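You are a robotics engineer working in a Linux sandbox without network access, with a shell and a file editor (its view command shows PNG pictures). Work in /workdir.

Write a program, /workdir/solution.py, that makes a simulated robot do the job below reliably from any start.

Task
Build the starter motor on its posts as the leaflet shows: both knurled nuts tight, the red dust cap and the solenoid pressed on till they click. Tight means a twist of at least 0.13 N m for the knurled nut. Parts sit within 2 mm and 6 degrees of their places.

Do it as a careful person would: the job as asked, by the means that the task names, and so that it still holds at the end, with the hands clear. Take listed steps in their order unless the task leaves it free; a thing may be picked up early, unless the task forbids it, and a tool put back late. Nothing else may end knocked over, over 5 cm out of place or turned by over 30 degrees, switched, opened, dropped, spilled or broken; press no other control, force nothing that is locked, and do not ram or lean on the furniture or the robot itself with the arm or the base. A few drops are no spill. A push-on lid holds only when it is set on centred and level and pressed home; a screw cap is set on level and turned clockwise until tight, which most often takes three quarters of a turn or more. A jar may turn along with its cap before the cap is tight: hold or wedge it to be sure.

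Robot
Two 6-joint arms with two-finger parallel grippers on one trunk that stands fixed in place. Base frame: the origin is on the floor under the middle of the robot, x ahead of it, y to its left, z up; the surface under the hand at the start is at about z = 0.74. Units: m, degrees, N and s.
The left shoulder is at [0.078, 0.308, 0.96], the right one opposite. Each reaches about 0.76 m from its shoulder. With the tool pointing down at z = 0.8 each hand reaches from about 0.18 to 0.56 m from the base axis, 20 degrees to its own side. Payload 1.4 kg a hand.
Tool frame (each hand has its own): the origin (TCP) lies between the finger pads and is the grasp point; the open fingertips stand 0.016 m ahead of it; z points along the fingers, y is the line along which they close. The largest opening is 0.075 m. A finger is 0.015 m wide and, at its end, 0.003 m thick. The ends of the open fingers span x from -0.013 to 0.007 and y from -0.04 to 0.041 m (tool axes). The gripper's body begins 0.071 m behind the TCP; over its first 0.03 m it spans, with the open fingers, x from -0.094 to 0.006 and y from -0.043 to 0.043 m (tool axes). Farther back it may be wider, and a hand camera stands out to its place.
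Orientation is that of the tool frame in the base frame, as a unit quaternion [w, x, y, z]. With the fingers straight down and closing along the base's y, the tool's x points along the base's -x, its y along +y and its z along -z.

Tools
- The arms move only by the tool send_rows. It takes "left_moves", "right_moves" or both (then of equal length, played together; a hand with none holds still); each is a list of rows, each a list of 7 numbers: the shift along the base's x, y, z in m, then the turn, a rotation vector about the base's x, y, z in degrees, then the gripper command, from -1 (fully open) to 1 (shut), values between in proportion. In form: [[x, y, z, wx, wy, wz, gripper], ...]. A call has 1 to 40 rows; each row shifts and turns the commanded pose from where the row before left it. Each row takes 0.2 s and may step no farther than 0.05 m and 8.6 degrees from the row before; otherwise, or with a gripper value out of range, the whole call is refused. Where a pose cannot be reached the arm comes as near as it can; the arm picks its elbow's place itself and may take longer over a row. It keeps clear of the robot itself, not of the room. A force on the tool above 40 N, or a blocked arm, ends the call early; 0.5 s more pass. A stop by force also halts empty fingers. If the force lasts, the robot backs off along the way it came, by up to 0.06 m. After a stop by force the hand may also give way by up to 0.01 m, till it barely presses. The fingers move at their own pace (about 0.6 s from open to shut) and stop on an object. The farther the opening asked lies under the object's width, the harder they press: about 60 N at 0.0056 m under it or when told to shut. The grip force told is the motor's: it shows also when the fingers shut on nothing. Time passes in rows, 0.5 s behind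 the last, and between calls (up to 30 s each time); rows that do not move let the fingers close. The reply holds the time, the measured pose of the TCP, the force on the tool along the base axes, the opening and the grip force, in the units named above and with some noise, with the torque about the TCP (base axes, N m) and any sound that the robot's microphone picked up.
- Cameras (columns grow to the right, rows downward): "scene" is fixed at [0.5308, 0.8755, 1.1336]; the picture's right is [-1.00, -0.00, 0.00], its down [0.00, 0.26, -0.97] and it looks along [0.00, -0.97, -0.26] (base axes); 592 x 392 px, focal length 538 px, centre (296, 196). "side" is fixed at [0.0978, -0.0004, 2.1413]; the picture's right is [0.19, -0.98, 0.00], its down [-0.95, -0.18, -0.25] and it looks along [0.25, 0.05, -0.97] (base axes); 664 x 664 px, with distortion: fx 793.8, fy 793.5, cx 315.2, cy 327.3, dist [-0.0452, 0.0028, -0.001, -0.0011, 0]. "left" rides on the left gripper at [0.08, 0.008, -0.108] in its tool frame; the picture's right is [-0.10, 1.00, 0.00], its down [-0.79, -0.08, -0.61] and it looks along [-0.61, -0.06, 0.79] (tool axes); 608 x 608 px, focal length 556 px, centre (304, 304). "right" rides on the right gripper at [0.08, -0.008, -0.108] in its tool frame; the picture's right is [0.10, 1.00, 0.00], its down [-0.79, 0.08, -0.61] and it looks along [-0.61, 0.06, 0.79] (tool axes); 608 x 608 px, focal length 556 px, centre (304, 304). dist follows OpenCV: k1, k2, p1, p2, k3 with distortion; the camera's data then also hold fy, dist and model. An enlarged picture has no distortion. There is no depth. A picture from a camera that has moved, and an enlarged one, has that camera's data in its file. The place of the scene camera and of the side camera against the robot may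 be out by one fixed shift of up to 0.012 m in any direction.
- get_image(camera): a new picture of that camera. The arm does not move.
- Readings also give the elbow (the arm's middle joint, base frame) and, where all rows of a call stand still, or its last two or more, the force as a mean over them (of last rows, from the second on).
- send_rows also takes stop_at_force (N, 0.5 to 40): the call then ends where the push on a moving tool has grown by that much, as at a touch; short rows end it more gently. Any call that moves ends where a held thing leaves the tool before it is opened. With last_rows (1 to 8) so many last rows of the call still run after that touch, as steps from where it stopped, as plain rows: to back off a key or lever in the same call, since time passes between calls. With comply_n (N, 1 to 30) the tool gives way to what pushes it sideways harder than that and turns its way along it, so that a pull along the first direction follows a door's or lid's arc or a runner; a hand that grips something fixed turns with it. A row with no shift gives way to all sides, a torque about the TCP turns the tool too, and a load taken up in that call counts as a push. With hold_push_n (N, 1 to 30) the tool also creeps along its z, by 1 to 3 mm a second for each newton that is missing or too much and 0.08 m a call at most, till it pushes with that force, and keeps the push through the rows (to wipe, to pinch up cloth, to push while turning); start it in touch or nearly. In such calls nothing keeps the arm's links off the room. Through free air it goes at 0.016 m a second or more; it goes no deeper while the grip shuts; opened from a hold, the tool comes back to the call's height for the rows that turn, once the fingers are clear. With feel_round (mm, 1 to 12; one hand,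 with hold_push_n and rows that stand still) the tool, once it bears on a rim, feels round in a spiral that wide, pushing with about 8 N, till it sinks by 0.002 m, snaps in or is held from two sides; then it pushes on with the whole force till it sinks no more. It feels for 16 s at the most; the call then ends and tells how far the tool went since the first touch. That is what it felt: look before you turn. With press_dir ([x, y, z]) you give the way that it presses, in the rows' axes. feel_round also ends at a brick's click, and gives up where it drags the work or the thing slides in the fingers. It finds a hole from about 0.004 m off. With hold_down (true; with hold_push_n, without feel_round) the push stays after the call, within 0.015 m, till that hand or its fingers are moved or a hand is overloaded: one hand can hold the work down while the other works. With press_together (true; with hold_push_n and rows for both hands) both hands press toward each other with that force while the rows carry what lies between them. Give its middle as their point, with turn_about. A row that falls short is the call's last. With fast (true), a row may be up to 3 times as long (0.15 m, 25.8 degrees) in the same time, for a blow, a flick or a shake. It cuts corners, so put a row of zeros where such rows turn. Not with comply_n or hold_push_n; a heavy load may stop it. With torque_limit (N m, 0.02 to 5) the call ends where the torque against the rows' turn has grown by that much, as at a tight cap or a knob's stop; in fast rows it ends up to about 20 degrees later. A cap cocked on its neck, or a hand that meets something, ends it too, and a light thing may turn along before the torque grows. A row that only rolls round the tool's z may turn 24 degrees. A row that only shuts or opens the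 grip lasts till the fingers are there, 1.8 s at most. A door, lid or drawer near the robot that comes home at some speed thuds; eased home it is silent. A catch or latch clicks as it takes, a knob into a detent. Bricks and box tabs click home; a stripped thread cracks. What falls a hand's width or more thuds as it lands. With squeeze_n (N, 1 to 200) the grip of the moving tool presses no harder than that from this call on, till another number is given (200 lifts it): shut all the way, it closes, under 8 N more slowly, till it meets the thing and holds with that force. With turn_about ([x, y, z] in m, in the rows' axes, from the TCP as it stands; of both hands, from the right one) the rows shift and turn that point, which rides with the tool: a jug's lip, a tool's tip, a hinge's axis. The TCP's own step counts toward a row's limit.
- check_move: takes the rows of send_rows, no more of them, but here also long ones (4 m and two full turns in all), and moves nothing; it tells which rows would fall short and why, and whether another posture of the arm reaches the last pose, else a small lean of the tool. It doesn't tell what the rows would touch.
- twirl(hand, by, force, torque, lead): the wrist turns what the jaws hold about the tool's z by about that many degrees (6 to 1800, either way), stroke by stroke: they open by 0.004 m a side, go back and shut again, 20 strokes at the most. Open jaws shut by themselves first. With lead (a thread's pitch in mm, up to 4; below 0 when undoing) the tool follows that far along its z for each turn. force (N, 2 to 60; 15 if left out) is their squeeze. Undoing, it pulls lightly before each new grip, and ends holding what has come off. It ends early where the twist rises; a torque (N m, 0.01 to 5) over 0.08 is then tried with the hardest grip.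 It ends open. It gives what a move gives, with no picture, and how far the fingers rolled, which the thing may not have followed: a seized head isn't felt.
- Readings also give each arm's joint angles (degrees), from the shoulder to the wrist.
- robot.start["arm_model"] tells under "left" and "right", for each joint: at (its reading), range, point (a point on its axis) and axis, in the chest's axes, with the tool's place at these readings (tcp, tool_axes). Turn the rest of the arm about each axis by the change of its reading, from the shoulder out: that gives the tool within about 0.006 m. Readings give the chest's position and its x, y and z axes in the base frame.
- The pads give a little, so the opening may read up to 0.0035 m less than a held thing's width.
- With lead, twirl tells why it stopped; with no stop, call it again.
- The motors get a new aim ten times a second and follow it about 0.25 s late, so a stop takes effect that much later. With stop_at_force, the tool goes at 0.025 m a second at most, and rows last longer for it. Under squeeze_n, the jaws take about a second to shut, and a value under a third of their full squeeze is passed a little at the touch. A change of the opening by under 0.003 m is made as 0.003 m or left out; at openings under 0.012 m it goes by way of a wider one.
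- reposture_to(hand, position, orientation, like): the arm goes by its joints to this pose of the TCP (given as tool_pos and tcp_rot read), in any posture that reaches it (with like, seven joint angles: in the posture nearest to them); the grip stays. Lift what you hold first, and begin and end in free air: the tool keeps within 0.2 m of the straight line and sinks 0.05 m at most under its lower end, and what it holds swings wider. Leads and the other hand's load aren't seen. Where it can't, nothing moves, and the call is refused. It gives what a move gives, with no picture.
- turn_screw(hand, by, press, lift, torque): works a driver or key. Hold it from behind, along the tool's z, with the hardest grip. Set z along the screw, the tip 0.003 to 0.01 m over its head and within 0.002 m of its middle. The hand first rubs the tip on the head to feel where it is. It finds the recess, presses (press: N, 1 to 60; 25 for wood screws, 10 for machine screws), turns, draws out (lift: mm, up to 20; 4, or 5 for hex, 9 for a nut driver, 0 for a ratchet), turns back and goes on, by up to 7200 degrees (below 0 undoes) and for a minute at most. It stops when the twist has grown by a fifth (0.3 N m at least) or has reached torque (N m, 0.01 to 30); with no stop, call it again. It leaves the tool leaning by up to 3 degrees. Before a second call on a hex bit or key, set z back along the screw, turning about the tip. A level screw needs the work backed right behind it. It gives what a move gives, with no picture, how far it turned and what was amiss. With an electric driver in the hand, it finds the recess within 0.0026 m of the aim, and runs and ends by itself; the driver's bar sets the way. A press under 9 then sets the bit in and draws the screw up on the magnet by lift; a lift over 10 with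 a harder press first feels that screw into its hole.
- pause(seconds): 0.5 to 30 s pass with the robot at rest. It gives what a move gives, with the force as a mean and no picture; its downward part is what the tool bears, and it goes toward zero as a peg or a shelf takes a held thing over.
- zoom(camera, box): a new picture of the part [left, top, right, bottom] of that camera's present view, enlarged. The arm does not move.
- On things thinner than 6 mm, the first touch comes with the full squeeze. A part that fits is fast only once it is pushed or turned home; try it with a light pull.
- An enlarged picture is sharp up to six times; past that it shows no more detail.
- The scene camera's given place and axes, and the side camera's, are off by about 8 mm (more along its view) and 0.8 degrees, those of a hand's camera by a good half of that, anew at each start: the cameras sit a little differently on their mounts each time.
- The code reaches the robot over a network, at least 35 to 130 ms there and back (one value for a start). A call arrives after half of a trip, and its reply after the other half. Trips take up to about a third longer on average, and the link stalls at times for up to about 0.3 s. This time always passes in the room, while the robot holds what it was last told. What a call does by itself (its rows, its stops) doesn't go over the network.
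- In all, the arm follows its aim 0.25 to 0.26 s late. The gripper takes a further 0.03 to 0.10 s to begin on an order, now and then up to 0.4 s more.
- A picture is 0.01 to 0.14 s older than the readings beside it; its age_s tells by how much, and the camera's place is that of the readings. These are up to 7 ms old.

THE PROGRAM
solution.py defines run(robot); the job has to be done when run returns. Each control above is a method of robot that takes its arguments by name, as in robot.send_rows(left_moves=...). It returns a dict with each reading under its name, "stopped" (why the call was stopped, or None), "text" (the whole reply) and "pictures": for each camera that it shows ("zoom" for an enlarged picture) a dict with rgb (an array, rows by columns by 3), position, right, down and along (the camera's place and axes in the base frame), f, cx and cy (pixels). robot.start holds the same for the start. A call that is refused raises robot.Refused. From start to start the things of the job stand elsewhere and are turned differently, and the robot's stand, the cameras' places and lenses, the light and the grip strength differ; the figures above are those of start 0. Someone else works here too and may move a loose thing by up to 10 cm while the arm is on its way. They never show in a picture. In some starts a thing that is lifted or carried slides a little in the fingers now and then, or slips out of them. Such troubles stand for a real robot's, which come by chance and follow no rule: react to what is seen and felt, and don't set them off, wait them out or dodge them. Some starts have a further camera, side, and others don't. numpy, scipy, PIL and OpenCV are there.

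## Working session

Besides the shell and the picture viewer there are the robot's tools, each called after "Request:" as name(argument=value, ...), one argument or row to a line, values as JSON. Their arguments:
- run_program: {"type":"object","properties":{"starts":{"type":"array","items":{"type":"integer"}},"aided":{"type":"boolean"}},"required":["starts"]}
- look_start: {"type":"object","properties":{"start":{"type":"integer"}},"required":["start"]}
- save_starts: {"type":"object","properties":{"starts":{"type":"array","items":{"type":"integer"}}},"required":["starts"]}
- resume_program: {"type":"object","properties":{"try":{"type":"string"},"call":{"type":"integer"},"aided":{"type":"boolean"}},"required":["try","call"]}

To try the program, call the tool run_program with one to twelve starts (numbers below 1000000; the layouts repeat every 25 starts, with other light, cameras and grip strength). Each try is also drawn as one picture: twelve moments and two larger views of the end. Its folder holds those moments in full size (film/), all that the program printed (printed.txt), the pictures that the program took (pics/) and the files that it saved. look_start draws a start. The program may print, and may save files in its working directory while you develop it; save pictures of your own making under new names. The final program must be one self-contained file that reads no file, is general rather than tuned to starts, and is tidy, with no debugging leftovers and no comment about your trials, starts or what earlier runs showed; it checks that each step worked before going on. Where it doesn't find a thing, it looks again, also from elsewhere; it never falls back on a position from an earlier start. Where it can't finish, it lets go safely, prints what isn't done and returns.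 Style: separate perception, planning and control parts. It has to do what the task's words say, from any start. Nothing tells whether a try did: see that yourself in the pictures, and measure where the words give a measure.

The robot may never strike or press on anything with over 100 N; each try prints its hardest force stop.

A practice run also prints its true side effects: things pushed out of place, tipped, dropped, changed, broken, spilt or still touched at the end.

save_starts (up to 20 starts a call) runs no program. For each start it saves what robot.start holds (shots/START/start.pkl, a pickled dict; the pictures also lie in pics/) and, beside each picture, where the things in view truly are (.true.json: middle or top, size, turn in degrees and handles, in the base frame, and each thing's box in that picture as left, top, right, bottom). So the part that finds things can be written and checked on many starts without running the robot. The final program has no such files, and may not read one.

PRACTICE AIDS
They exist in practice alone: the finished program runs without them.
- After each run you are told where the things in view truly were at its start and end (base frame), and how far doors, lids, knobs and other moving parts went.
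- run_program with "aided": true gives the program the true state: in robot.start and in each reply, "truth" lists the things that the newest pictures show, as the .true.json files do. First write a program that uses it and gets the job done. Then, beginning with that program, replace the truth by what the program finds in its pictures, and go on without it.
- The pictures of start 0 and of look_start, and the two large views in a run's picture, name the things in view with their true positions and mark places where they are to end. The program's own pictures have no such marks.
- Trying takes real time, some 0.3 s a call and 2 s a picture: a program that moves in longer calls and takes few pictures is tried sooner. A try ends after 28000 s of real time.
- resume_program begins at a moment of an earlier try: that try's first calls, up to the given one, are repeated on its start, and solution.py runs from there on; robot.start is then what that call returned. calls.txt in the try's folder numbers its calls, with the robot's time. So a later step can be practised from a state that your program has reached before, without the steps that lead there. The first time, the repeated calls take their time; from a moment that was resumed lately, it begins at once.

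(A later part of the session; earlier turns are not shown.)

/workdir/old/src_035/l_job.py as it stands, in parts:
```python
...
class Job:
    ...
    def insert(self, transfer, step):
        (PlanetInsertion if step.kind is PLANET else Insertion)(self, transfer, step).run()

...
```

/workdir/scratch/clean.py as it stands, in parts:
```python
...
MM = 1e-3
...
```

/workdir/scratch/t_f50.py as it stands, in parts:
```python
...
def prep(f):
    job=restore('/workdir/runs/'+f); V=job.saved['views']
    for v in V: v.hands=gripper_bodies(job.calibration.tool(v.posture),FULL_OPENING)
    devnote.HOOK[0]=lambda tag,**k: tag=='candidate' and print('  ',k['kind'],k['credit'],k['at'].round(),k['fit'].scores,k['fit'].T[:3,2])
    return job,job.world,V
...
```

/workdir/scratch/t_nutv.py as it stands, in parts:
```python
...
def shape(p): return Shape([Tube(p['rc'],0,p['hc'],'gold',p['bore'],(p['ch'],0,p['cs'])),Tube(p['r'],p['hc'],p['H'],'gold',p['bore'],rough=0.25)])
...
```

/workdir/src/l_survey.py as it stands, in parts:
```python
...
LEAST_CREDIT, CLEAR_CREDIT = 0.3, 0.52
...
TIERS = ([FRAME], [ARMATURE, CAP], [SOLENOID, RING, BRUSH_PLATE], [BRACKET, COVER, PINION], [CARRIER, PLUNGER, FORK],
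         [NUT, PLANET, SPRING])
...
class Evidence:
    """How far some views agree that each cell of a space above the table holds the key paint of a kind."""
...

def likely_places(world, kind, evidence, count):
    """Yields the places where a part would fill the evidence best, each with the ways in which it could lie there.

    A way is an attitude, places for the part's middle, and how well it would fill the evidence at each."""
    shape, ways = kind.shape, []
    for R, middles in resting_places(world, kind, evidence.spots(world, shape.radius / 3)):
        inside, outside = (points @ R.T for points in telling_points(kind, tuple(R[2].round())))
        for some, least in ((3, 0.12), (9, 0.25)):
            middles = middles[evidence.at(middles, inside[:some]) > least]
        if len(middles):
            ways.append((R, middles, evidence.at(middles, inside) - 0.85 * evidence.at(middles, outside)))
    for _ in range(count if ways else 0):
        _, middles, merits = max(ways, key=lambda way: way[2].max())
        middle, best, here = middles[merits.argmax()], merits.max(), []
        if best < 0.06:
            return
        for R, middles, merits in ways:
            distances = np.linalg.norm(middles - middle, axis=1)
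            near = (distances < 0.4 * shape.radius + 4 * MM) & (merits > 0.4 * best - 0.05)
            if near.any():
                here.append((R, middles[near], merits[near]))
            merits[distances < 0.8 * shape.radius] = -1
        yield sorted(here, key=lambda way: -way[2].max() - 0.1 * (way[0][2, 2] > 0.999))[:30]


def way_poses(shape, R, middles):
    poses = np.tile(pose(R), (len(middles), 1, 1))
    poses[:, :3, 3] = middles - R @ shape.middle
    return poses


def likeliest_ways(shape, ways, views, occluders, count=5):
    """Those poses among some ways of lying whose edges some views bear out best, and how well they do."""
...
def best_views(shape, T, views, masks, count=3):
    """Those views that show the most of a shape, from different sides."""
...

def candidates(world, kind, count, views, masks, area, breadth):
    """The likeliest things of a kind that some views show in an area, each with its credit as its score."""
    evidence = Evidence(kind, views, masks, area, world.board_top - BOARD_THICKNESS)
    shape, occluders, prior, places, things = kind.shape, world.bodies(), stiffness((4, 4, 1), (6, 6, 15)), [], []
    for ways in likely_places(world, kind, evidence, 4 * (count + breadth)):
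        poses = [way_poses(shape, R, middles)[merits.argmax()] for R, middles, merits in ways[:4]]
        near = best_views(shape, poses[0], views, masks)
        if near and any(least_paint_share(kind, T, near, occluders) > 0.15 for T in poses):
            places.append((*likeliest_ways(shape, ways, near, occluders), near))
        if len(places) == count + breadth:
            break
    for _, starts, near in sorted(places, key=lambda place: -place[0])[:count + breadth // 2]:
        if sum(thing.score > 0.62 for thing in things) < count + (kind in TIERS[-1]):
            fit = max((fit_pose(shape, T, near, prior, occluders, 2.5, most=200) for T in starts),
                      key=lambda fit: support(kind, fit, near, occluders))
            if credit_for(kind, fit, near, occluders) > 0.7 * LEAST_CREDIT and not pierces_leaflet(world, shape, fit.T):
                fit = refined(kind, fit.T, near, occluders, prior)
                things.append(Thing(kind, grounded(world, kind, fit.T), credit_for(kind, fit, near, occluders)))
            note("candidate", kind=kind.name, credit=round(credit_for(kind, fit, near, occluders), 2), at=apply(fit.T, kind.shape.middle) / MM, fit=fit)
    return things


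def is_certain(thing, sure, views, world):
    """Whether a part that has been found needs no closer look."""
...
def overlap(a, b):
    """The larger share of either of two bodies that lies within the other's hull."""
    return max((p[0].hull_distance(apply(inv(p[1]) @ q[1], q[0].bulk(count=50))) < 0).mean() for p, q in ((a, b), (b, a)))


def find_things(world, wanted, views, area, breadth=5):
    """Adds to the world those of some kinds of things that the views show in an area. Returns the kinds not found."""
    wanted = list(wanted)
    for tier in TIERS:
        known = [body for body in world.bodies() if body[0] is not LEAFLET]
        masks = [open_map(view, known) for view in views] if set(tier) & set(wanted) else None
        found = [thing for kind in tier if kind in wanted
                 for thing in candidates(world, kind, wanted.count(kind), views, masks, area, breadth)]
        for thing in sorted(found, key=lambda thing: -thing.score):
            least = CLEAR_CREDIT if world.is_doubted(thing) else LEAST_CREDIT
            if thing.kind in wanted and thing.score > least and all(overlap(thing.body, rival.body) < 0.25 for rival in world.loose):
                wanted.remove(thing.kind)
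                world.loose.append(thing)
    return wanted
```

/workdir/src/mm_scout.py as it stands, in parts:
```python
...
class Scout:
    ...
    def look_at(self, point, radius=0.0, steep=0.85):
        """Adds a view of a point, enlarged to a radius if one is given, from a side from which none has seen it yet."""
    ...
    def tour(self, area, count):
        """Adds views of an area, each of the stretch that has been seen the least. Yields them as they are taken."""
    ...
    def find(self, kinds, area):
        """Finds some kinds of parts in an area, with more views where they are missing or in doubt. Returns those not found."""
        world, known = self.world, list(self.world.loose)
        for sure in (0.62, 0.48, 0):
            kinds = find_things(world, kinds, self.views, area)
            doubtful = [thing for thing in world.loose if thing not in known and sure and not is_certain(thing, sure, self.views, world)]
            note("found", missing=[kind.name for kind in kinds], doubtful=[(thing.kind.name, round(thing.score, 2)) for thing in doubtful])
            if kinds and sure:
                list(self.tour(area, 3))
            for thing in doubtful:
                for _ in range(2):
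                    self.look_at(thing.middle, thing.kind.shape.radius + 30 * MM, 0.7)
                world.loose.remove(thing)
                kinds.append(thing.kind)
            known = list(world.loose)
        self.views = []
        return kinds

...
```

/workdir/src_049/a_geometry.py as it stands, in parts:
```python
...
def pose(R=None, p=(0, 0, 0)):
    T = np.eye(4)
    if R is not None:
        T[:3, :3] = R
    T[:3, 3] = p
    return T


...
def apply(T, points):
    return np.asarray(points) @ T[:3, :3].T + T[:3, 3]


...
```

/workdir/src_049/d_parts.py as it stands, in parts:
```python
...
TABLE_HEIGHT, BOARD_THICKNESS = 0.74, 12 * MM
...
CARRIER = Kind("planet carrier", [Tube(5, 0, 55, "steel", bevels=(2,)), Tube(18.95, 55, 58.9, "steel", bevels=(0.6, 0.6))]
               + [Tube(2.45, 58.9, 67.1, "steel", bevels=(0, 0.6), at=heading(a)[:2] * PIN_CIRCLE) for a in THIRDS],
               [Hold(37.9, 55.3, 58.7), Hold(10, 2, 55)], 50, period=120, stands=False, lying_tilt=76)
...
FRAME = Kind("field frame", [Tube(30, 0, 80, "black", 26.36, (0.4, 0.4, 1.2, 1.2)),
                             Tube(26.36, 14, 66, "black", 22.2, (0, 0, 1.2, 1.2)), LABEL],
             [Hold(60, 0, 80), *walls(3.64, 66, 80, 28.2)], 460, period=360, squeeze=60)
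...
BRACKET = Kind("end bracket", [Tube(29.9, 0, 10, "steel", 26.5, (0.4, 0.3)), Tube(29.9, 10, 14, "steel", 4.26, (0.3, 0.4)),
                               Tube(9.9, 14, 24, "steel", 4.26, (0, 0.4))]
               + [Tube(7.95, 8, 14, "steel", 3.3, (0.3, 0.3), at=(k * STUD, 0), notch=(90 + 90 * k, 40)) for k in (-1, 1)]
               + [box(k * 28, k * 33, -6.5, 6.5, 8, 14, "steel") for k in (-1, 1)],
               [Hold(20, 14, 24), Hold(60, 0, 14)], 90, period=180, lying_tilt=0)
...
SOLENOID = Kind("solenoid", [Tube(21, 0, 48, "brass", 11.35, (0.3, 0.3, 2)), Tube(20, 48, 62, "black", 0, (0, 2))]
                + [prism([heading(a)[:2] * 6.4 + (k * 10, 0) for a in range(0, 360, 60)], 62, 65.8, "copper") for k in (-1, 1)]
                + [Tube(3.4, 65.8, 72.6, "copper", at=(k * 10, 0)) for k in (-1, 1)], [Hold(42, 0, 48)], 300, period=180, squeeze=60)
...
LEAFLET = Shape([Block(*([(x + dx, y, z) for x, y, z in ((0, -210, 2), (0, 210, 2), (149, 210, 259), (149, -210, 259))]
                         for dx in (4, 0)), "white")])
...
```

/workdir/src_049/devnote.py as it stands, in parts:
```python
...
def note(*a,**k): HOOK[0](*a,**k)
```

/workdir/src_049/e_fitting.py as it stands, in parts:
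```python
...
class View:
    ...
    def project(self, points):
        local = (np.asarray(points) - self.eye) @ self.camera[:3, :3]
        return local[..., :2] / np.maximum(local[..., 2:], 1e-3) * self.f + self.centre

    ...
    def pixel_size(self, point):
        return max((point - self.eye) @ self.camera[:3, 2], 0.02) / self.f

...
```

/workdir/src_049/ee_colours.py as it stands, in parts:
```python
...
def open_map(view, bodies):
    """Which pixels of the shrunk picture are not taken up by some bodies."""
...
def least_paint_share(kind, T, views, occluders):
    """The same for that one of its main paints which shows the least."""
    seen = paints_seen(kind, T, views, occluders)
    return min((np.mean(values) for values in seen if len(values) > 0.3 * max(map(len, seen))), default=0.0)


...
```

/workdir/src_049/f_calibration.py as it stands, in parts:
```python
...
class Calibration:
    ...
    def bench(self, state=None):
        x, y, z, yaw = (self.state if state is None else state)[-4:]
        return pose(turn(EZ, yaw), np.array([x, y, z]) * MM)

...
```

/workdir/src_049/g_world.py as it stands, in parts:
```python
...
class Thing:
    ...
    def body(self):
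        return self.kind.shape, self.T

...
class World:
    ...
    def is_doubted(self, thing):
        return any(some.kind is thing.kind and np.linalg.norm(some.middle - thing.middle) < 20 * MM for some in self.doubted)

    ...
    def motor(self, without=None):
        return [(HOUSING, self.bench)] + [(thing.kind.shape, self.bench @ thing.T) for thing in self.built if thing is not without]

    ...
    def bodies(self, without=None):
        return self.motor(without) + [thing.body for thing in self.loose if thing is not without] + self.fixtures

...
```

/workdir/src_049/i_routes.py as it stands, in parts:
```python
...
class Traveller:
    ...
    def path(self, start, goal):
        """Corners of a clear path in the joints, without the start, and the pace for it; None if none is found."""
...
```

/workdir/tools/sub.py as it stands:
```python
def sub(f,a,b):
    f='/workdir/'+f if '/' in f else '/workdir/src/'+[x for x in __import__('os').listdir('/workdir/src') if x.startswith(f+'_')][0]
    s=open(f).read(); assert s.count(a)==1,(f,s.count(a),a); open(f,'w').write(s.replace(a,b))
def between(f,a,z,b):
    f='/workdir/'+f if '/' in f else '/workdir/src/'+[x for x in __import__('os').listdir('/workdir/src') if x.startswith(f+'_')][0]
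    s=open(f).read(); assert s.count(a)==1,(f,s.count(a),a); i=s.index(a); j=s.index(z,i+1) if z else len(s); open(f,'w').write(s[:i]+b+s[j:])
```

View /workdir/scratch/o.png

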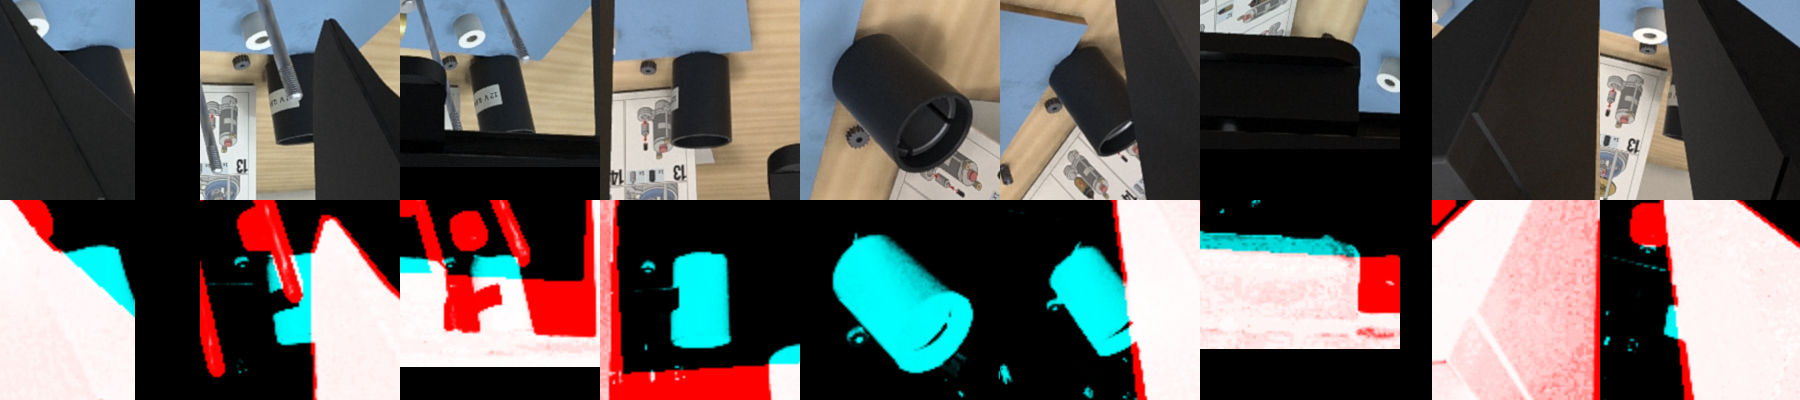

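```bash
cd /workdir && python3 - <<'EOF'
import sys; sys.path.insert(0,'tools')
from sub import *
sub('l','''def likely_places(world, kind, evidence, count):
    """Yields the places where a part would fill the evidence best, each with the ways in which it could lie there.
''','''def likely_places(world, kind, evidence, count, breadth):
    """Yields the places where a part would fill the evidence best, each with the ways in which it could lie there.
''')
sub('l','''            near = (distances < 0.4 * shape.radius + 4 * MM) & (merits > 0.4 * best - 0.05)''','''            near = (distances < 0.4 * breadth * shape.radius + 4 * MM) & (merits > 0.4 * best - 0.05)''')
sub('l','''(way[0][2, 2] > 0.999))[:30]''','''(way[0][2, 2] > 0.999))[:30 * breadth ** 2]''')
sub('l','''    """The likeliest things of a kind that some views show in an area, each with its credit as its score."""''','''    """The likeliest things of a kind that some views show in an area, each with its credit as its score.

    A breadth of 2 tries many more places and ways of lying than one of 1."""''')
sub('l','''likely_places(world, kind, evidence, 4 * (count + breadth)):''','''likely_places(world, kind, evidence, 4 * (count + 5 * breadth), breadth):''')
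sub('l','''        if len(places) == count + breadth:''','''        if len(places) == count + 5 * breadth:''')
sub('l','''[:count + breadth // 2]:''','''[:count + 2 * breadth]:''')
between('l','def find_things',None,'''def find_things(world, wanted, views, area, breadth):
    """Adds to the world those of some kinds of things that the views show in an area.

    Returns the kinds not found, and for each of them the likeliest thing that was turned down, if there is one."""
    wanted, hunches = list(wanted), {}
    for tier in TIERS:
        known = [body for body in world.bodies() if body[0] is not LEAFLET]
        masks = [open_map(view, known) for view in views] if set(tier) & set(wanted) else None
        found = [thing for kind in tier if kind in wanted
                 for thing in candidates(world, kind, wanted.count(kind), views, masks, area, breadth)]
        for thing in sorted(found, key=lambda thing: -thing.score):
            if thing.kind in wanted and all(overlap(thing.body, rival.body) < 0.25 for rival in world.loose):
                if thing.score > (CLEAR_CREDIT if world.is_doubted(thing) else LEAST_CREDIT):
                    wanted.remove(thing.kind)
                    world.loose.append(thing)
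                else:
                    hunches.setdefault(thing.kind, thing)
    return wanted, [thing for kind, thing in hunches.items() if kind in wanted]
''')
between('mm','        for sure in (0.62, 0.48, 0):','            known = list(world.loose)\n        self.views','''        for sure, breadth in ((0.62, 1), (0.48, 2), (0, 2)):
            kinds, hunches = find_things(world, kinds, self.views, area, breadth)
            doubtful = [thing for thing in world.loose if thing not in known and sure and not is_certain(thing, sure, self.views, world)]
            note("found", missing=[kind.name for kind in kinds], doubtful=[(thing.kind.name, round(thing.score, 2)) for thing in doubtful])
            if kinds and sure:
                list(self.tour(area, 3))
            for thing in 2 * (doubtful + hunches) if sure else ():
                self.look_at(thing.middle, thing.kind.shape.radius + 30 * MM, 0.7)
            for thing in doubtful:
                world.loose.remove(thing)
                kinds.append(thing.kind)
''')
EOF
sed -n 94,112p src/mm_scout.py
cat > scratch/t_f70c.py <<'EOF'
from t_f50 import *
for f,k in (('049_start70/find063.pkl',FRAME),('045_start68/find064.pkl',SOLENOID),('045_start74/find068.pkl',SOLENOID),('043_start35/find065.pkl',FRAME),('043_start40/find074.pkl',BRACKET),('043_start46/find065.pkl',CARRIER)):
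  for b in (1,2):
    try: job,w,V=prep(f)
    except Exception as e: print(f,e); break
    t0=time.time(); print(f,b)
    m,h=find_things(w,[k],V,job.saved['area'],b); print('  ->',[x.name for x in m],[(t.kind.name,(t.middle/MM).round()) for t in h],[(t.kind.name,(t.middle/MM).round(),round(t.score,2)) for t in w.loose],'%.1fs'%(time.time()-t0))
EOF
cd scratch; python3 t_f70c.py
```

```text
    def find(self, kinds, area):
        """Finds some kinds of parts in an area, with more views where they are missing or in doubt. Returns those not found."""
        world, known = self.world, list(self.world.loose)
        for sure, breadth in ((0.62, 1), (0.48, 2), (0, 2)):
            kinds, hunches = find_things(world, kinds, self.views, area, breadth)
            doubtful = [thing for thing in world.loose if thing not in known and sure and not is_certain(thing, sure, self.views, world)]
            note("found", missing=[kind.name for kind in kinds], doubtful=[(thing.kind.name, round(thing.score, 2)) for thing in doubtful])
            if kinds and sure:
                list(self.tour(area, 3))
            for thing in 2 * (doubtful + hunches) if sure else ():
                self.look_at(thing.middle, thing.kind.shape.radius + 30 * MM, 0.7)
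            for thing in doubtful:
                world.loose.remove(thing)
                kinds.append(thing.kind)
            known = list(world.loose)
        self.views = []
        return kinds

    def check_board(self):
049_start70/find063.pkl 1
   field frame 0.25 [560. 258. 788.] [0.28 0.3  0.28] [ 0.44 -0.06  0.89]
   field frame 0.26 [569. 268. 776.] [0.29 0.16 0.61] [ 0.65  0.75 -0.14]
   field frame 0.18 [576. 234. 774.] [0.31 0.24 0.29] [ 0.56  0.82 -0.13]
  -> ['field frame'] [('field frame', array([569., 268., 777.]))] [] 3.7s
049_start70/find063.pkl 2
   field frame 0.77 [573. 253. 785.] [0.76 0.77 0.79] [ 0.25 -0.02  0.97]
  -> [] [] [('field frame', array([573., 253., 786.]), np.float64(0.77))] 5.9s
045_start68/find064.pkl 1
   solenoid 0.15 [ 567. -193.  768.] [0.34 0.27 0.43] [ 0.81 -0.5  -0.32]
   solenoid 0.08 [289.  96. 774.] [0.12 0.35 0.14] [-0.65  0.76 -0.01]
   solenoid 0.1 [ 186. -461.  761.] [0.28 0.3 ] [ 0.23 -0.97  0.  ]
  -> ['solenoid'] [] [] 3.6s
045_start68/find064.pkl 2
   solenoid 0.18 [ 567. -200.  769.] [0.3  0.26 0.47] [ 0.85  0.05 -0.53]
   solenoid 0.08 [289.  96. 774.] [0.12 0.35 0.14] [-0.65  0.76 -0.01]
   solenoid 0.01 [ 609. -110.  761.] [0.18 0.2  0.1 ] [-1.    0.04 -0.03]
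   solenoid 0.1 [ 186. -461.  761.] [0.28 0.3 ] [ 0.23 -0.97  0.  ]
   solenoid 0.1 [ 186. -461.  761.] [0.28 0.3 ] [ 0.23 -0.97  0.  ]
  -> ['solenoid'] [] [] 6.5s
045_start74/find068.pkl 1
   solenoid 0.25 [ 652. -210.  772.] [0.44 0.46 0.43] [ 0.14 -0.99  0.06]
   solenoid 0.06 [ 631. -383.  760.] [0.33 0.26 0.29] [-0.99 -0.13  0.05]
   solenoid 0.07 [ 388. -202.  773.] [0.16 0.17 0.3 ] [-0.84 -0.54 -0.04]
  -> ['solenoid'] [('solenoid', array([ 652., -210.,  772.]))] [] 4.8s
045_start74/find068.pkl 2
   solenoid 0.81 [ 650. -197.  771.] [0.84 0.9  0.71] [-0.18  0.98 -0.  ]
  -> [] [] [('solenoid', array([ 650., -197.,  772.]), np.float64(0.81))] 7.2s
043_start35/find065.pkl 1
   field frame 0.17 [727. 126. 769.] [0.24 0.34 0.37] [-1.    0.    0.03]
   field frame 0.2 [673. 123. 769.] [0.26 0.16 0.34] [-0.16 -0.99 -0.03]
   field frame 0.19 [699. 146. 769.] [0.25 0.22 0.38] [0.98 0.19 0.04]
  -> ['field frame'] [] [] 3.2s
043_start35/find065.pkl 2
   field frame 0.69 [698. 127. 768.] [0.73 0.69 0.63] [ 1.   -0.06 -0.  ]
  -> [] [] [('field frame', array([698., 127., 769.]), np.float64(0.69))] 5.1s
043_start40/find074.pkl 1
   end bracket 0.26 [498. 330. 763.] [0.15 0.22 0.43] [ 0.02 -0.03 -1.  ]
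   end bracket 0.01 [283. 572. 751.] [0.2] [ 0.01 -0.    1.  ]
   end bracket 0.05 [534. 300. 763.] [0.11 0.09 0.16] [ 0.01 -0.01  1.  ]
  -> ['end bracket'] [('end bracket', array([498., 330., 763.]))] [] 3.6s
043_start40/find074.pkl 2
   end bracket 0.77 [500. 320. 763.] [0.8  0.76 0.73] [ 0. -0.  1.]
  -> [] [] [('end bracket', array([500., 320., 763.]), np.float64(0.77))] 3.9s
043_start46/find065.pkl 1
   planet carrier 0.27 [260. 254. 776.] [0.27 0.29 0.25] [-0.04 -0.05 -1.  ]
   planet carrier 0.28 [263. 269. 754.] [0.26 0.25 0.3 ] [ 0.26 -0.93  0.27]
   planet carrier 0.25 [269. 272. 775.] [0.19 0.33 0.2 ] [ 0.01  0.05 -1.  ]
  -> ['planet carrier'] [('planet carrier', array([263., 269., 754.]))] [] 4.1s
043_start46/find065.pkl 2
   planet carrier 0.29 [265. 269. 754.] [0.21 0.33 0.31] [ 0.48 -0.85  0.23]
   planet carrier 0.29 [265. 267. 755.] [0.26 0.3  0.31] [ 0.15 -0.95  0.27]
   planet carrier 0.28 [263. 269. 754.] [0.26 0.25 0.3 ] [ 0.26 -0.93  0.27]
   planet carrier 0.36 [640. 122. 775.] [0.3  0.37 0.43] [ 0.04  0.01 -1.  ]
   planet carrier 0.22 [643. 125. 775.] [0.19 0.19 0.28] [ 0.    0.03 -1.  ]
  -> ['planet carrier'] [('planet carrier', array([265., 267., 755.]))] [] 8.1s
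```

```bash
cd /workdir && cat > scratch/t_crop.py <<'EOF'
from t_f50 import *
rows=[]
for a in sys.argv[1:]:
    f,x,y,z=a.split(',')
    job,w,V=prep(f); P=np.array([x,y,z],float)*MM
    masks=[open_map(v,w.motor()) for v in V]
    near=best_views(SOLENOID.shape,pose(p=P-SOLENOID.shape.middle),V,masks,5); ims=[]
    for v in near:
        c=v.project(P).astype(int); r=int(0.07/v.pixel_size(P))
        ims.append(cv2.resize(cv2.copyMakeBorder(np.ascontiguousarray(v.rgb[:,:,::-1]),r,r,r,r,0)[c[1]:c[1]+2*r,c[0]:c[0]+2*r],(300,300),interpolation=cv2.INTER_CUBIC))
    while len(ims)<5: ims.append(0*ims[0])
    rows.append(np.hstack(ims)); print(f,w.board,w.leaflet[:3,3])
cv2.imwrite('/workdir/scratch/o.png',np.vstack(rows))
EOF
cd scratch; python3 t_crop.py 045_start68/find064.pkl,567,-193,768 043_start46/find065.pkl,263,269,760; grep -h "FOUND" ../runs/045_start68/notes.txt | tail -3 | cut -c1-300;  grep -h "FOUND" ../runs/043_start46/notes.txt | tail -2 | cut -c1-300
```

```text
045_start68/find064.pkl [ 0.4 -0. ] [ 0.67 -0.03  0.74]
043_start46/find065.pkl [ 0.4  -0.06] [ 0.62 -0.09  0.74]
FOUND shift fork 0.78 [ 297 -112  760] t0
FOUND knurled nut 0.96 [630 -93 746] t0
FOUND solenoid 0.78 [539 -96 773] t90
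FOUND brush plate 0.79 [339  74 761] t0
FOUND dust cap 0.83 [ 274 -196  760] t6
```

View /workdir/scratch/o.png

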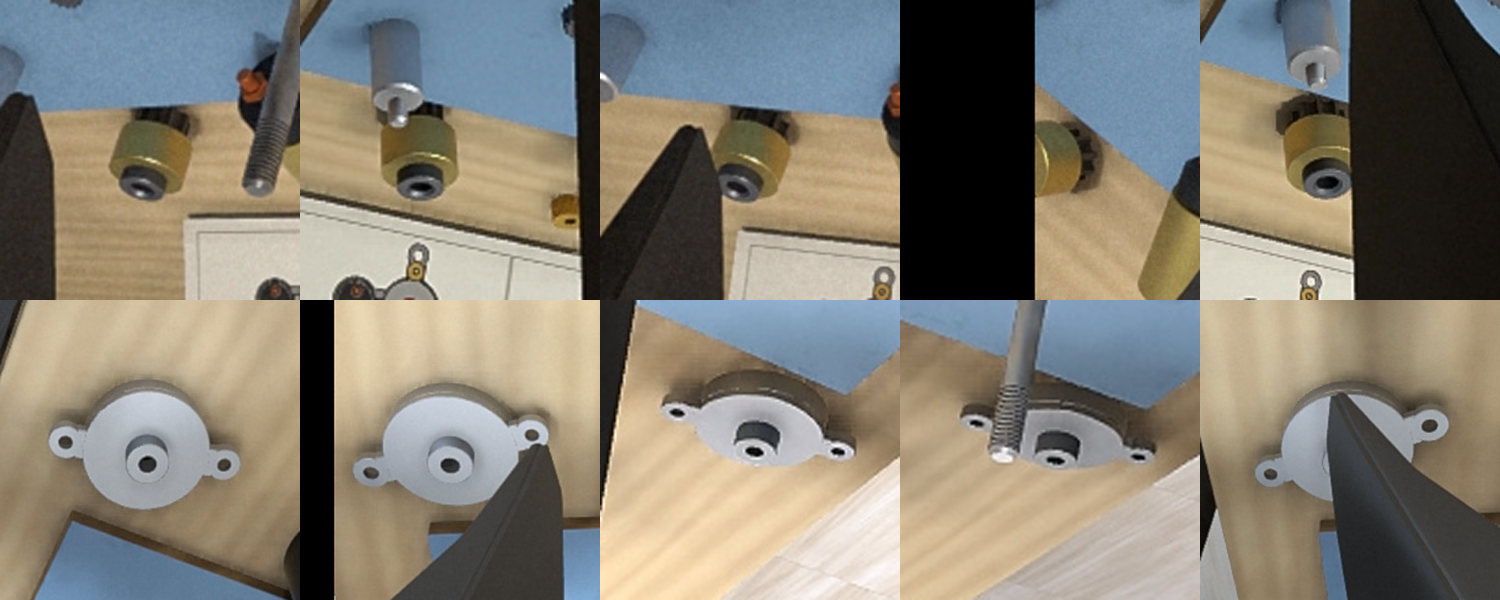

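```bash
cd /workdir && cat > scratch/t_sv.py <<'EOF'
from t_f50 import *
import glob
for f in sys.argv[1:]:
    job,w,V=prep(f); area=job.saved['area']; kinds=list(job.saved['kinds']); known=list(w.loose); t0=time.time()
    if len(sys.argv)>3: devnote.HOOK[0]=lambda *a,**k:None
    for sure,b in ((0.62,1),(0,2)):
        kinds,h=find_things(w,kinds,V,area,b)
        d=[t for t in w.loose if t not in known and sure and not is_certain(t,sure,V,w)]
        print(f,b,'missing',[k.name for k in kinds],'doubt',[(t.kind.name,round(float(t.score),2)) for t in d],'hunch',[(t.kind.name,(t.middle/MM).round()) for t in h],'%.0fs'%(time.time()-t0),flush=True)
        if b==2: print('    ',[(t.kind.name,(t.middle/MM).round(),round(float(t.score),2)) for t in w.loose if t not in known])
        for t in d: w.loose.remove(t); kinds.append(t.kind)
        known=list(w.loose)
EOF
cd scratch; python3 t_sv.py 045_start68/find064.pkl 043_start46/find065.pkl | grep -E "solenoid 0|carrier 0|find|     "
```

```text
   solenoid 0.15 [ 567. -193.  768.] [0.34 0.27 0.43] [ 0.81 -0.5  -0.32]
   solenoid 0.08 [289.  96. 774.] [0.12 0.35 0.14] [-0.65  0.76 -0.01]
   solenoid 0.1 [ 186. -461.  761.] [0.28 0.3 ] [ 0.23 -0.97  0.  ]
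   planet carrier 0.69 [508. 113. 785.] [0.64 0.67 0.75] [-0.  0.  1.]
045_start68/find064.pkl 1 missing ['solenoid'] doubt [('shift fork', 0.4)] hunch [] 32s
   solenoid 0.01 [ 609. -110.  761.] [0.18 0.2  0.1 ] [-1.    0.04 -0.03]
   solenoid 0.1 [ 186. -461.  761.] [0.28 0.3 ] [ 0.23 -0.97  0.  ]
   solenoid 0.1 [ 186. -461.  761.] [0.28 0.3 ] [ 0.23 -0.97  0.  ]
   solenoid 0.01 [ 517. -100.  773.] [0.22 0.3  0.19] [ 1.    0.1  -0.01]
   solenoid 0.04 [ 543. -127.  773.] [0.23 0.21 0.11] [1.   0.01 0.  ]
045_start68/find064.pkl 2 missing ['solenoid'] doubt [] hunch [] 43s
     [('shift fork', array([581., -10., 752.]), 0.82)]
   solenoid 0.5 [ 374. -251.  774.] [0.56 0.59 0.48] [ 0.52 -0.85  0.01]
   solenoid 0.8 [ 361. -229.  774.] [0.9  0.75 0.8 ] [-0.53  0.85 -0.  ]
   planet carrier 0.19 [579.  76. 754.] [0.27 0.31 0.32] [ 0.94 -0.24  0.24]
   planet carrier 0.22 [658. 134. 754.] [0.2  0.23 0.24] [-0.91 -0.36  0.21]
   planet carrier 0.21 [182. 161. 754.] [0.33 0.15 0.16] [-0.94  0.31  0.15]
043_start46/find065.pkl 1 missing ['planet carrier'] doubt [] hunch [] 30s
   planet carrier 0.66 [ 578. -132.  775.] [0.67 0.63 0.69] [ 0.01 -0.    1.  ]
043_start46/find065.pkl 2 missing [] doubt [] hunch [] 35s
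     [('planet carrier', array([ 578., -132.,  775.]), 0.66)]
```

```bash
cd /workdir/scratch && python3 t_crop.py 045_start68/find064.pkl,545,-100,770; cat > t_68.py <<'EOF'
from t_f50 import *
job,w,V=prep('045_start68/find064.pkl'); area=job.saved['area']
masks=[open_map(v,[b for b in w.bodies() if b[0] is not LEAFLET]) for v in V]
ev=Evidence(SOLENOID,V,masks,area,w.board_top-BOARD_THICKNESS)
print(w.board/MM, w.bench[:3,3]/MM, apply(w.bench,np.array([133.2,-80.3,0])*MM)/MM)
for ways in likely_places(w,SOLENOID,ev,14,2):
    poses=[way_poses(SOLENOID.shape,R,m)[me.argmax()] for R,m,me in ways[:4]]
    nr=best_views(SOLENOID.shape,poses[0],V,masks)
    print((apply(poses[0],SOLENOID.shape.middle)/MM).round(),poses[0][:3,2],ways[0][2].max().round(2),len(nr),[round(float(least_paint_share(SOLENOID,T,nr,w.bodies())),2) for T in poses] if nr else None, nr and round(likeliest_ways(SOLENOID.shape,ways,nr,w.bodies())[0],2))
EOF
python3 t_68.py
```

```text
045_start68/find064.pkl [ 0.4 -0. ] [ 0.67 -0.03  0.74]
[403.63  -3.31] [378.85  11.42 752.88] [512.45 -68.21 752.88]
[555. -96. 776.] [-0.88  0.    0.47] 0.43 3 [0.02, 0.01, 0.01, 0.01] 0.27
[ 583. -201.  766.] [ 0.81  0.5  -0.3 ] 0.34 3 [0.41, 0.42, 0.41, 0.42] 0.18
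[390. -26. 773.] [0.34 0.94 0.  ] 0.32 1 [0.0, 0.0, 0.0, 0.0] 0.2
[290.  89. 773.] [-0.5   0.87  0.  ] 0.32 3 [0.0, 0.02, 0.43, 0.0] 0.14
[ 588. -103.  766.] [ 0.84  0.5  -0.2 ] 0.31 3 [0.41, 0.42, 0.38, 0.4] 0.13
[585. 267. 776.] [0. 0. 1.] 0.23 3 [0.05, 0.02, 0.03, 0.03] 0.14
[ 523. -101.  788.] [0. 0. 1.] 0.3 3 [0.16, 0.27, 0.17, 0.16] 0.11
[555. 272. 788.] [0. 0. 1.] 0.27 3 [0.03, 0.03, 0.03, 0.03] 0.18
[573.  74. 776.] [ 0.  0. -1.] 0.27 3 [0.02, 0.08, 0.05, 0.04] 0.25
[ 188. -398.  776.] [ 0.  0. -1.] 0.25 3 [0.01, 0.02, 0.0, 0.04] 0.12
[ 200. -323.  776.] [ 0.  0. -1.] 0.24 3 [0.09, 0.06, 0.07, 0.1] 0.09
[ 198. -493.  776.] [ 0.  0. -1.] 0.23 2 [0.2, 0.16, 0.34, 0.18] 0.11
[ 190. -293.  761.] [-0.34  0.94  0.  ] 0.22 3 [0.07, 0.08, 0.04, 0.06] 0.08
[ 188. -231.  761.] [0.17 0.98 0.  ] 0.22 3 [0.01, 0.02, 0.02, 0.03] 0.1
```

View /workdir/scratch/o.png

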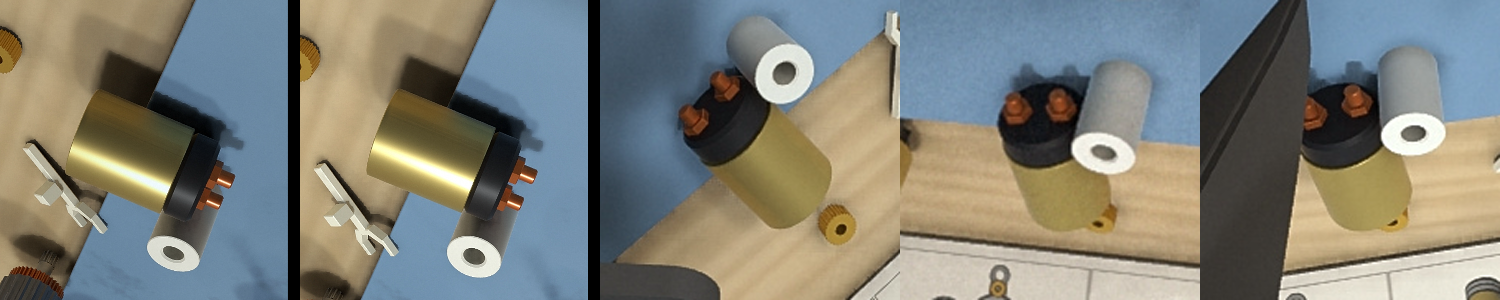

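```bash
cd /workdir && python3 - <<'EOF'
import sys; sys.path.insert(0,'tools')
from sub import *
sub('l','''        if near and any(least_paint_share(kind, T, near, occluders) > 0.15 for T in poses):
            places.append((*likeliest_ways(shape, ways, near, occluders), near))
''','''        if near and (breadth > 1 or shows_paints(kind, poses, near, occluders)):
            merit, starts = likeliest_ways(shape, ways, near, occluders)
            if shows_paints(kind, poses + starts, near, occluders):
                places.append((merit, starts, near))
''')
sub('l','''def candidates(world''','''def shows_paints(kind, poses, views, occluders):
    return any(least_paint_share(kind, T, views, occluders) > 0.15 for T in poses)


def candidates(world''')
EOF
cd scratch; python3 t_sv.py 045_start68/find064.pkl | grep -E "solenoid 0|find|     "; ls ../runs/04[359]_start*/find*.pkl | wc -l
```

```text
   solenoid 0.15 [ 567. -193.  768.] [0.34 0.27 0.43] [ 0.81 -0.5  -0.32]
   solenoid 0.08 [289.  96. 774.] [0.12 0.35 0.14] [-0.65  0.76 -0.01]
   solenoid 0.1 [ 186. -461.  761.] [0.28 0.3 ] [ 0.23 -0.97  0.  ]
045_start68/find064.pkl 1 missing ['solenoid'] doubt [('shift fork', 0.4)] hunch [] 29s
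   solenoid 0.84 [540. -98. 773.] [0.87 0.84 0.8 ] [-1.   -0.09 -0.  ]
045_start68/find064.pkl 2 missing [] doubt [] hunch [] 44s
     [('solenoid', array([540., -98., 773.]), 0.84), ('shift fork', array([581., -10., 752.]), 0.82)]
116
```

```bash
cd /workdir/scratch && files=$(for d in ../runs/049_start* ../runs/045_start*; do ls $d/find*.pkl | head -1 | sed 's|../runs/||'; done); nohup python3 t_sv.py $files > sv_a.txt 2>&1 &
cd /workdir; awk '$1>=555 && $1<=590' runs/049_start65/notes.txt | cut -c1-200 | head -50; echo; awk '$1>=470 && $1<=490' runs/049_start81/notes.txt | cut -c1-200 | head -30; echo;  awk '$1>=57 && $1<=112' runs/049_start86/notes.txt | cut -c1-200 | head -70
```

```text
555 1665.5 miss miss [-0.59 -0.29  0.49 -0.18  0.25 -0.31] foot [  1.06   0.69 102.21]
556 1666.9 swing foot [ 1.01  0.69 99.49] strain [-0.    0.44 -0.45  0.63  0.02 -0.11]
557 1668.4 swing foot [-0.47 -0.65 93.64] strain [-0.06  0.   -0.27  0.22  0.05  0.08]
558 1669.6 down foot [ 0.35 -0.7  89.59] strain [ 0.05 -0.05  0.18 -0.32  0.06  0.1 ]
559 1671.7 after score [0.74 0.69] n [94 94] moved [-0.04 -0.04 -0.67  0.28  0.5   1.06] anchors [0.75 0.75] paint 0.87
560 1671.7 == kind solenoid hand right cost 1.8 tilt 140.0 lift 0.0 direct False
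561 1684.2 locate score [0.88] n [314] moved [-2.71  2.1   0.72 31.97 16.53 -0.15] paint 0.57
562 1684.2 TROUBLE trouble the solenoid lies otherwise than was planned for
563 1685.6 == kind solenoid hand right cost 3.1 tilt 140.0 lift 0.0 direct False
564 1689.5 locate score [0.88] n [313] moved [ 0.2  -0.83  0.09 -0.02  0.03 -0.16] paint 0.58
565 1692.4 at grip miss [ 0.2   0.3   0.82 -0.02  0.   -0.14]
566 1694.0 shut width 0.0408 miss [-0.02  0.3   0.46  0.03  0.06 -0.2 ]
567 1695.0 lifted lag 7.735534818749354 strain [ 0.06 -0.86  0.21  0.01  0.24 -0.06]
568 1696.2 lifted lag 9.063976628411805 strain [-0.01 -0.72  0.02 -0.42  0.21 -0.06]
569 1703.0 set over 1.7842601254652868 strain [ 0.03  0.53  0.02  0.77 -0.09 -0.02]
570 1705.2 == kind solenoid hand right cost 1.6 tilt 80.0 lift 0.0 direct True
571 1708.1 locate score [0.9] n [360] moved [ -0.9   11.49   0.58 -71.77   0.13   0.46] paint 0.84
572 1708.1 TROUBLE trouble the solenoid lies otherwise than was planned for
573 1709.5 == kind solenoid hand right cost 2.2 tilt 110.0 lift 0.0 direct False
574 1714.7 locate score [0.92] n [325] moved [ 0.9   4.03  0.25  0.22 -0.43 -0.04] paint 0.83
575 1719.5 at grip miss [-0.    0.01  0.14  0.2  -0.36 -0.14]
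576 1721.2 shut width 0.0415 miss [-0.01 -0.07  0.09  0.15 -0.33 -0.1 ]
577 1722.1 lifted lag 3.0044309087900496 strain [ 0.21 -0.09 -0.16 -0.29  0.19 -0.02]
578 1723.1 lifted lag 0.8702601005663996 strain [-0.19 -0.08  0.16 -0.17 -0.14  0.12]
579 1732.0 set over 1.0894914176539094 strain [-0.02  0.73 -0.03 -0.29 -0.01 -0.28]
580 1734.1 == kind solenoid hand right cost 3.0 tilt 60.0 lift 0.0 direct True
581 1736.9 locate score [0.91] n [298] moved [10.65 -3.22  0.4  -0.17 15.23 -0.04] paint 0.79
582 1736.9 TROUBLE trouble the solenoid lies otherwise than was planned for
583 1738.2 == kind solenoid hand right cost 3.0 tilt 70.0 lift 0.0 direct True
584 1740.0 locate score [0.87] n [366] moved [0.   0.64 0.15 0.07 1.33 0.03] paint 0.69
585 1743.9 at grip miss [-1.01 -0.42  0.09 -0.44  0.12 -0.19]
586 1745.1 shut width 0.0405 miss [-0.44 -0.06  0.01 -0.39 -0.01 -0.2 ]
587 1746.0 lifted lag 2.595103805973137 strain [ 0.03 -0.36 -0.05  0.07 -0.22  0.04]
588 1747.2 lifted lag 1.3623082154793185 strain [ 0.09 -0.35  0.37 -0.24 -0.25 -0.07]
589 1758.0 load score [0.85 0.77] n [319 445] anchors [0.64 0.76] moved [-0.08  0.54  0.2  -0.36 -0.09  0.53]
590 1758.0 miss miss [ 1.23  1.02 -8.64  0.83 -0.36 -0.4 ] foot [ -0.72  -0.76 121.64]

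470 1380.2 swing foot [-0.86 -0.03 95.68] strain [ 0.04  0.11 -0.27  0.16  0.04  0.06]
471 1381.3 down foot [ 0.72 -0.23 88.58] strain [-0.02 -0.19  0.39 -0.39  0.01  0.04]
472 1383.5 after score [0.77 0.72] n [112  94] moved [ 0.6   0.14 -0.37  0.68  0.2   0.12] anchors [0.7  0.68] paint 0.92
473 1383.5 == kind solenoid hand right cost 1.8 tilt 120.0 lift 0.0 direct False
474 1393.4 locate score [0.94] n [312] moved [ -1.84   2.08  -0.6  -66.9  -26.6    0.47] paint 0.78
475 1393.4 TROUBLE trouble the solenoid lies otherwise than was planned for
476 1394.7 == kind solenoid hand right cost 3.0 tilt 110.0 lift 0.0 direct False
477 1399.6 locate score [0.94] n [301] moved [ 0.94 -0.93 -0.21  0.03 -0.08 -0.29] paint 0.82
478 1404.3 at grip miss [ 0.4   0.09 -0.2   0.32 -0.17  0.13]
479 1406.0 shut width 0.0404 miss [-0.63 -0.29  0.9   0.19  0.22  0.1 ]
480 1407.0 lifted lag 4.314117731358985 strain [-0.12 -0.72  0.68 -0.8   0.16  0.03]
481 1408.1 lifted lag 1.518054742652788 strain [-0.14 -0.48  0.8  -0.4  -0.13 -0.05]
482 1416.0 set over -0.07486788187138771 strain [-0.08  0.87 -0.39 -0.24 -0.03  0.18]
483 1418.2 == kind solenoid hand right cost 2.3 tilt 60.0 lift 0.0 direct True
484 1423.4 locate score [0.89] n [291] moved [ 0.41 -3.34 -0.26 -0.44 74.04 -0.3 ] paint 0.8
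485 1423.4 TROUBLE trouble the solenoid lies otherwise than was planned for
486 1424.7 == kind solenoid hand left cost 1.8 tilt -40.0 lift 0.0 direct True
487 1434.7 locate score [0.82] n [462] moved [-0.38  2.29  0.09  0.31  0.68  0.01] paint 0.83
488 1438.6 at grip miss [-1.03  0.16  0.77 -0.48  0.38 -0.26]
489 1440.3 shut width 0.0404 miss [-0.61  0.83  0.17 -0.31  0.22 -0.21]
490 1441.3 lifted lag 5.745695198090404 strain [ 0.02 -0.47 -0.03 -0.42  0.23  0.22]

 57 75.4 == kind pinion drive hand left cost 3.2 tilt 60.0 lift 0.009000000000000001 direct True
 58 111.6 locate score [0.62] n [343] moved [-0.31 -2.8   0.57  1.88  1.29 -0.04] paint 0.84
 59 114.4 at grip miss [ 0.64 -0.23  0.46  0.31 -0.36  0.71]
 60 116.0 shut width 0.021 miss [-0.02  0.74 -1.5   0.42 -0.4   0.9 ]
 61 117.1 lifted lag 6.176158451013787 strain [ 0.2  -0.79  0.28  0.2   0.09  0.  ]
 62 118.3 lifted lag 2.762751575791488 strain [ 0.   -0.66  0.82 -0.39  0.07 -0.01]
 63 144.1 load score [0.79 0.79] n [230 209] anchors [0.74 0.74] moved [ 0.08  0.35  0.36 -1.75  0.12  0.22]
 64 144.1 TROUBLE trouble the pinion drive has shifted in the hand
 65 147.4 == kind pinion drive hand left cost 0.6 tilt 60.0 lift 0.0 direct False
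 66 172.5 set over 2.587181574370878 strain [ 0.01  0.28  0.4   1.12 -0.04 -0.12]
 67 175.1 == kind pinion drive hand right cost 3.1 tilt 60.0 lift 0.009000000000000001 direct True
 68 189.7 locate score [0.59] n [337] moved [ 1.5   2.82  0.63 -1.48  1.32 -0.04] paint 0.85
 69 193.5 at grip miss [-0.72 -0.09 -0.47  0.14  0.05  0.01]
 70 195.1 shut width 0.021 miss [-0.26 -0.73 -0.56 -0.   -0.06  0.06]
 71 196.2 lifted lag 1.656143866844324 strain [ 0.16  0.15 -0.1  -0.36  0.13 -0.11]
 72 197.2 lifted lag 1.8712933077697096 strain [0.19 0.07 0.03 0.14 0.04 0.01]
 73 215.9 load score [0.7  0.82] n [251 195] anchors [0.73 0.77] moved [-0.11 -1.05  0.95  1.72 -0.49 -0.01]
 74 215.9 TROUBLE trouble the pinion drive has shifted in the hand
 75 219.5 == kind pinion drive hand right cost 0.6 tilt 60.0 lift 0.0 direct False
 76 246.9 set over 2.565099818004457 strain [-0.01  0.34  0.31  0.8   0.12 -0.01]
 77 249.2 == kind pinion drive hand left cost 3.4 tilt 60.0 lift 0.009000000000000001 direct True
 78 264.1 locate score [0.68] n [350] moved [-1.53 -3.94  0.59  1.07  0.95  0.09] paint 0.89
 79 266.8 at grip miss [-0.56  0.6   0.41 -0.01 -0.02  0.16]
 80 268.4 shut width 0.021 miss [-0.79  0.41  0.21 -0.06  0.06  0.04]
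 81 269.5 lifted lag 1.0921482371812057 strain [ 0.16  0.17  0.17 -0.46  0.06  0.01]
 82 270.5 lifted lag 1.9558536235216597 strain [ 0.2   0.2   0.25 -0.4   0.16  0.08]
 83 294.7 load score [0.84 0.78] n [252 352] anchors [0.77 0.76] moved [ 0.62  0.87  1.2  -1.06 -0.41 -0.21]
 84 294.7 TROUBLE trouble the pinion drive has shifted in the hand
 85 298.1 == kind pinion drive hand left cost 0.6 tilt 60.0 lift 0.0 direct False
 86 319.2 set over 3.0022519763437394 strain [ 0.06  0.24  0.56  1.11  0.28 -0.06]
 87 320.3 set over 2.887841055044138 strain [ 0.01  0.36  0.55  1.4   0.27 -0.06]
 88 322.6 == kind pinion drive hand right cost 3.4 tilt 60.0 lift 0.009000000000000001 direct True
 89 336.3 locate score [0.62] n [351] moved [ 2.54  2.56  0.8  -1.37  1.38  0.  ] paint 0.85
 90 340.1 at grip miss [-0.2   0.21  0.67  0.56 -0.29 -0.14]
 91 341.7 shut width 0.021 miss [-0.4   0.23  0.66  0.55 -0.27 -0.21]
 92 342.9 lifted lag 1.801272089497101 strain [ 0.14 -0.03  0.06  0.35  0.26  0.1 ]
 93 343.9 lifted lag 3.1274410070626266 strain [ 0.28 -0.05  0.29  0.15  0.35  0.1 ]
 94 366.7 load score [0.75 0.85] n [237 336] anchors [0.71 0.77] moved [-0.12 -0.43  0.19  1.65  0.57 -0.04]
 95 366.7 TROUBLE trouble the pinion drive has shifted in the hand
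 96 370.0 == kind pinion drive hand right cost 0.6 tilt 60.0 lift 0.0 direct False
 97 398.5 set over 2.722589520270824 strain [0.1  0.49 0.45 0.29 0.07 0.09]
 98 401.1 == kind pinion drive hand right cost 3.7 tilt -30.0 lift 0.016 direct True
 99 410.4 locate score [0.83] n [331] moved [-0.57 -1.55  0.23 -0.16  0.17  0.  ] paint 0.56
100 416.6 at grip miss [ 0.09  0.14 -0.51  0.5  -0.03  0.12]
101 418.0 shut width 0.0343 miss [ 0.01 -0.01 -0.1   0.42  0.01  0.1 ]
102 420.5 TROUBLE trouble the grip has missed the pinion drive
103 420.5 == kind pinion drive hand left cost 3.8 tilt -40.0 lift 0.016 direct True
104 437.3 locate score [0.92] n [348] moved [ 0.05  3.38  0.24  0.51 -0.1   0.  ] paint 0.63
105 443.7 at grip miss [ 0.15 -0.54 -0.51 -0.66 -0.15 -0.44]
106 445.4 shut width 0.021 miss [-0.18 -0.37 -0.63 -0.56  0.09 -0.51]
107 446.4 lifted lag 5.5268324864456595 strain [ 0.18 -0.74 -0.16  0.19 -0.26  0.23]
108 447.7 lifted lag 3.703649260679731 strain [-0.03 -0.56 -0.16  0.21 -0.29  0.29]
109 485.0 load score [0.87 0.76] n [288 345] anchors [0.75 0.73] moved [ 0.15  0.44 -1.55  0.23 -0.36 -0.11]
110 485.0 miss miss [ 0.37 -1.43 -4.96 -0.12  0.59  0.1 ] foot [ 0.51  0.97 47.96]
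111 486.9 load score [0.89 0.75] n [300 334] anchors [0.76 0.74] moved [-0.01 -0.04 -0.06 -0.04 -0.01 -0.04]
112 486.9 miss miss [ 0.35 -0.18 -0.47  0.13  0.23  0.11] foot [ 0.53 -0.29 43.47]
```

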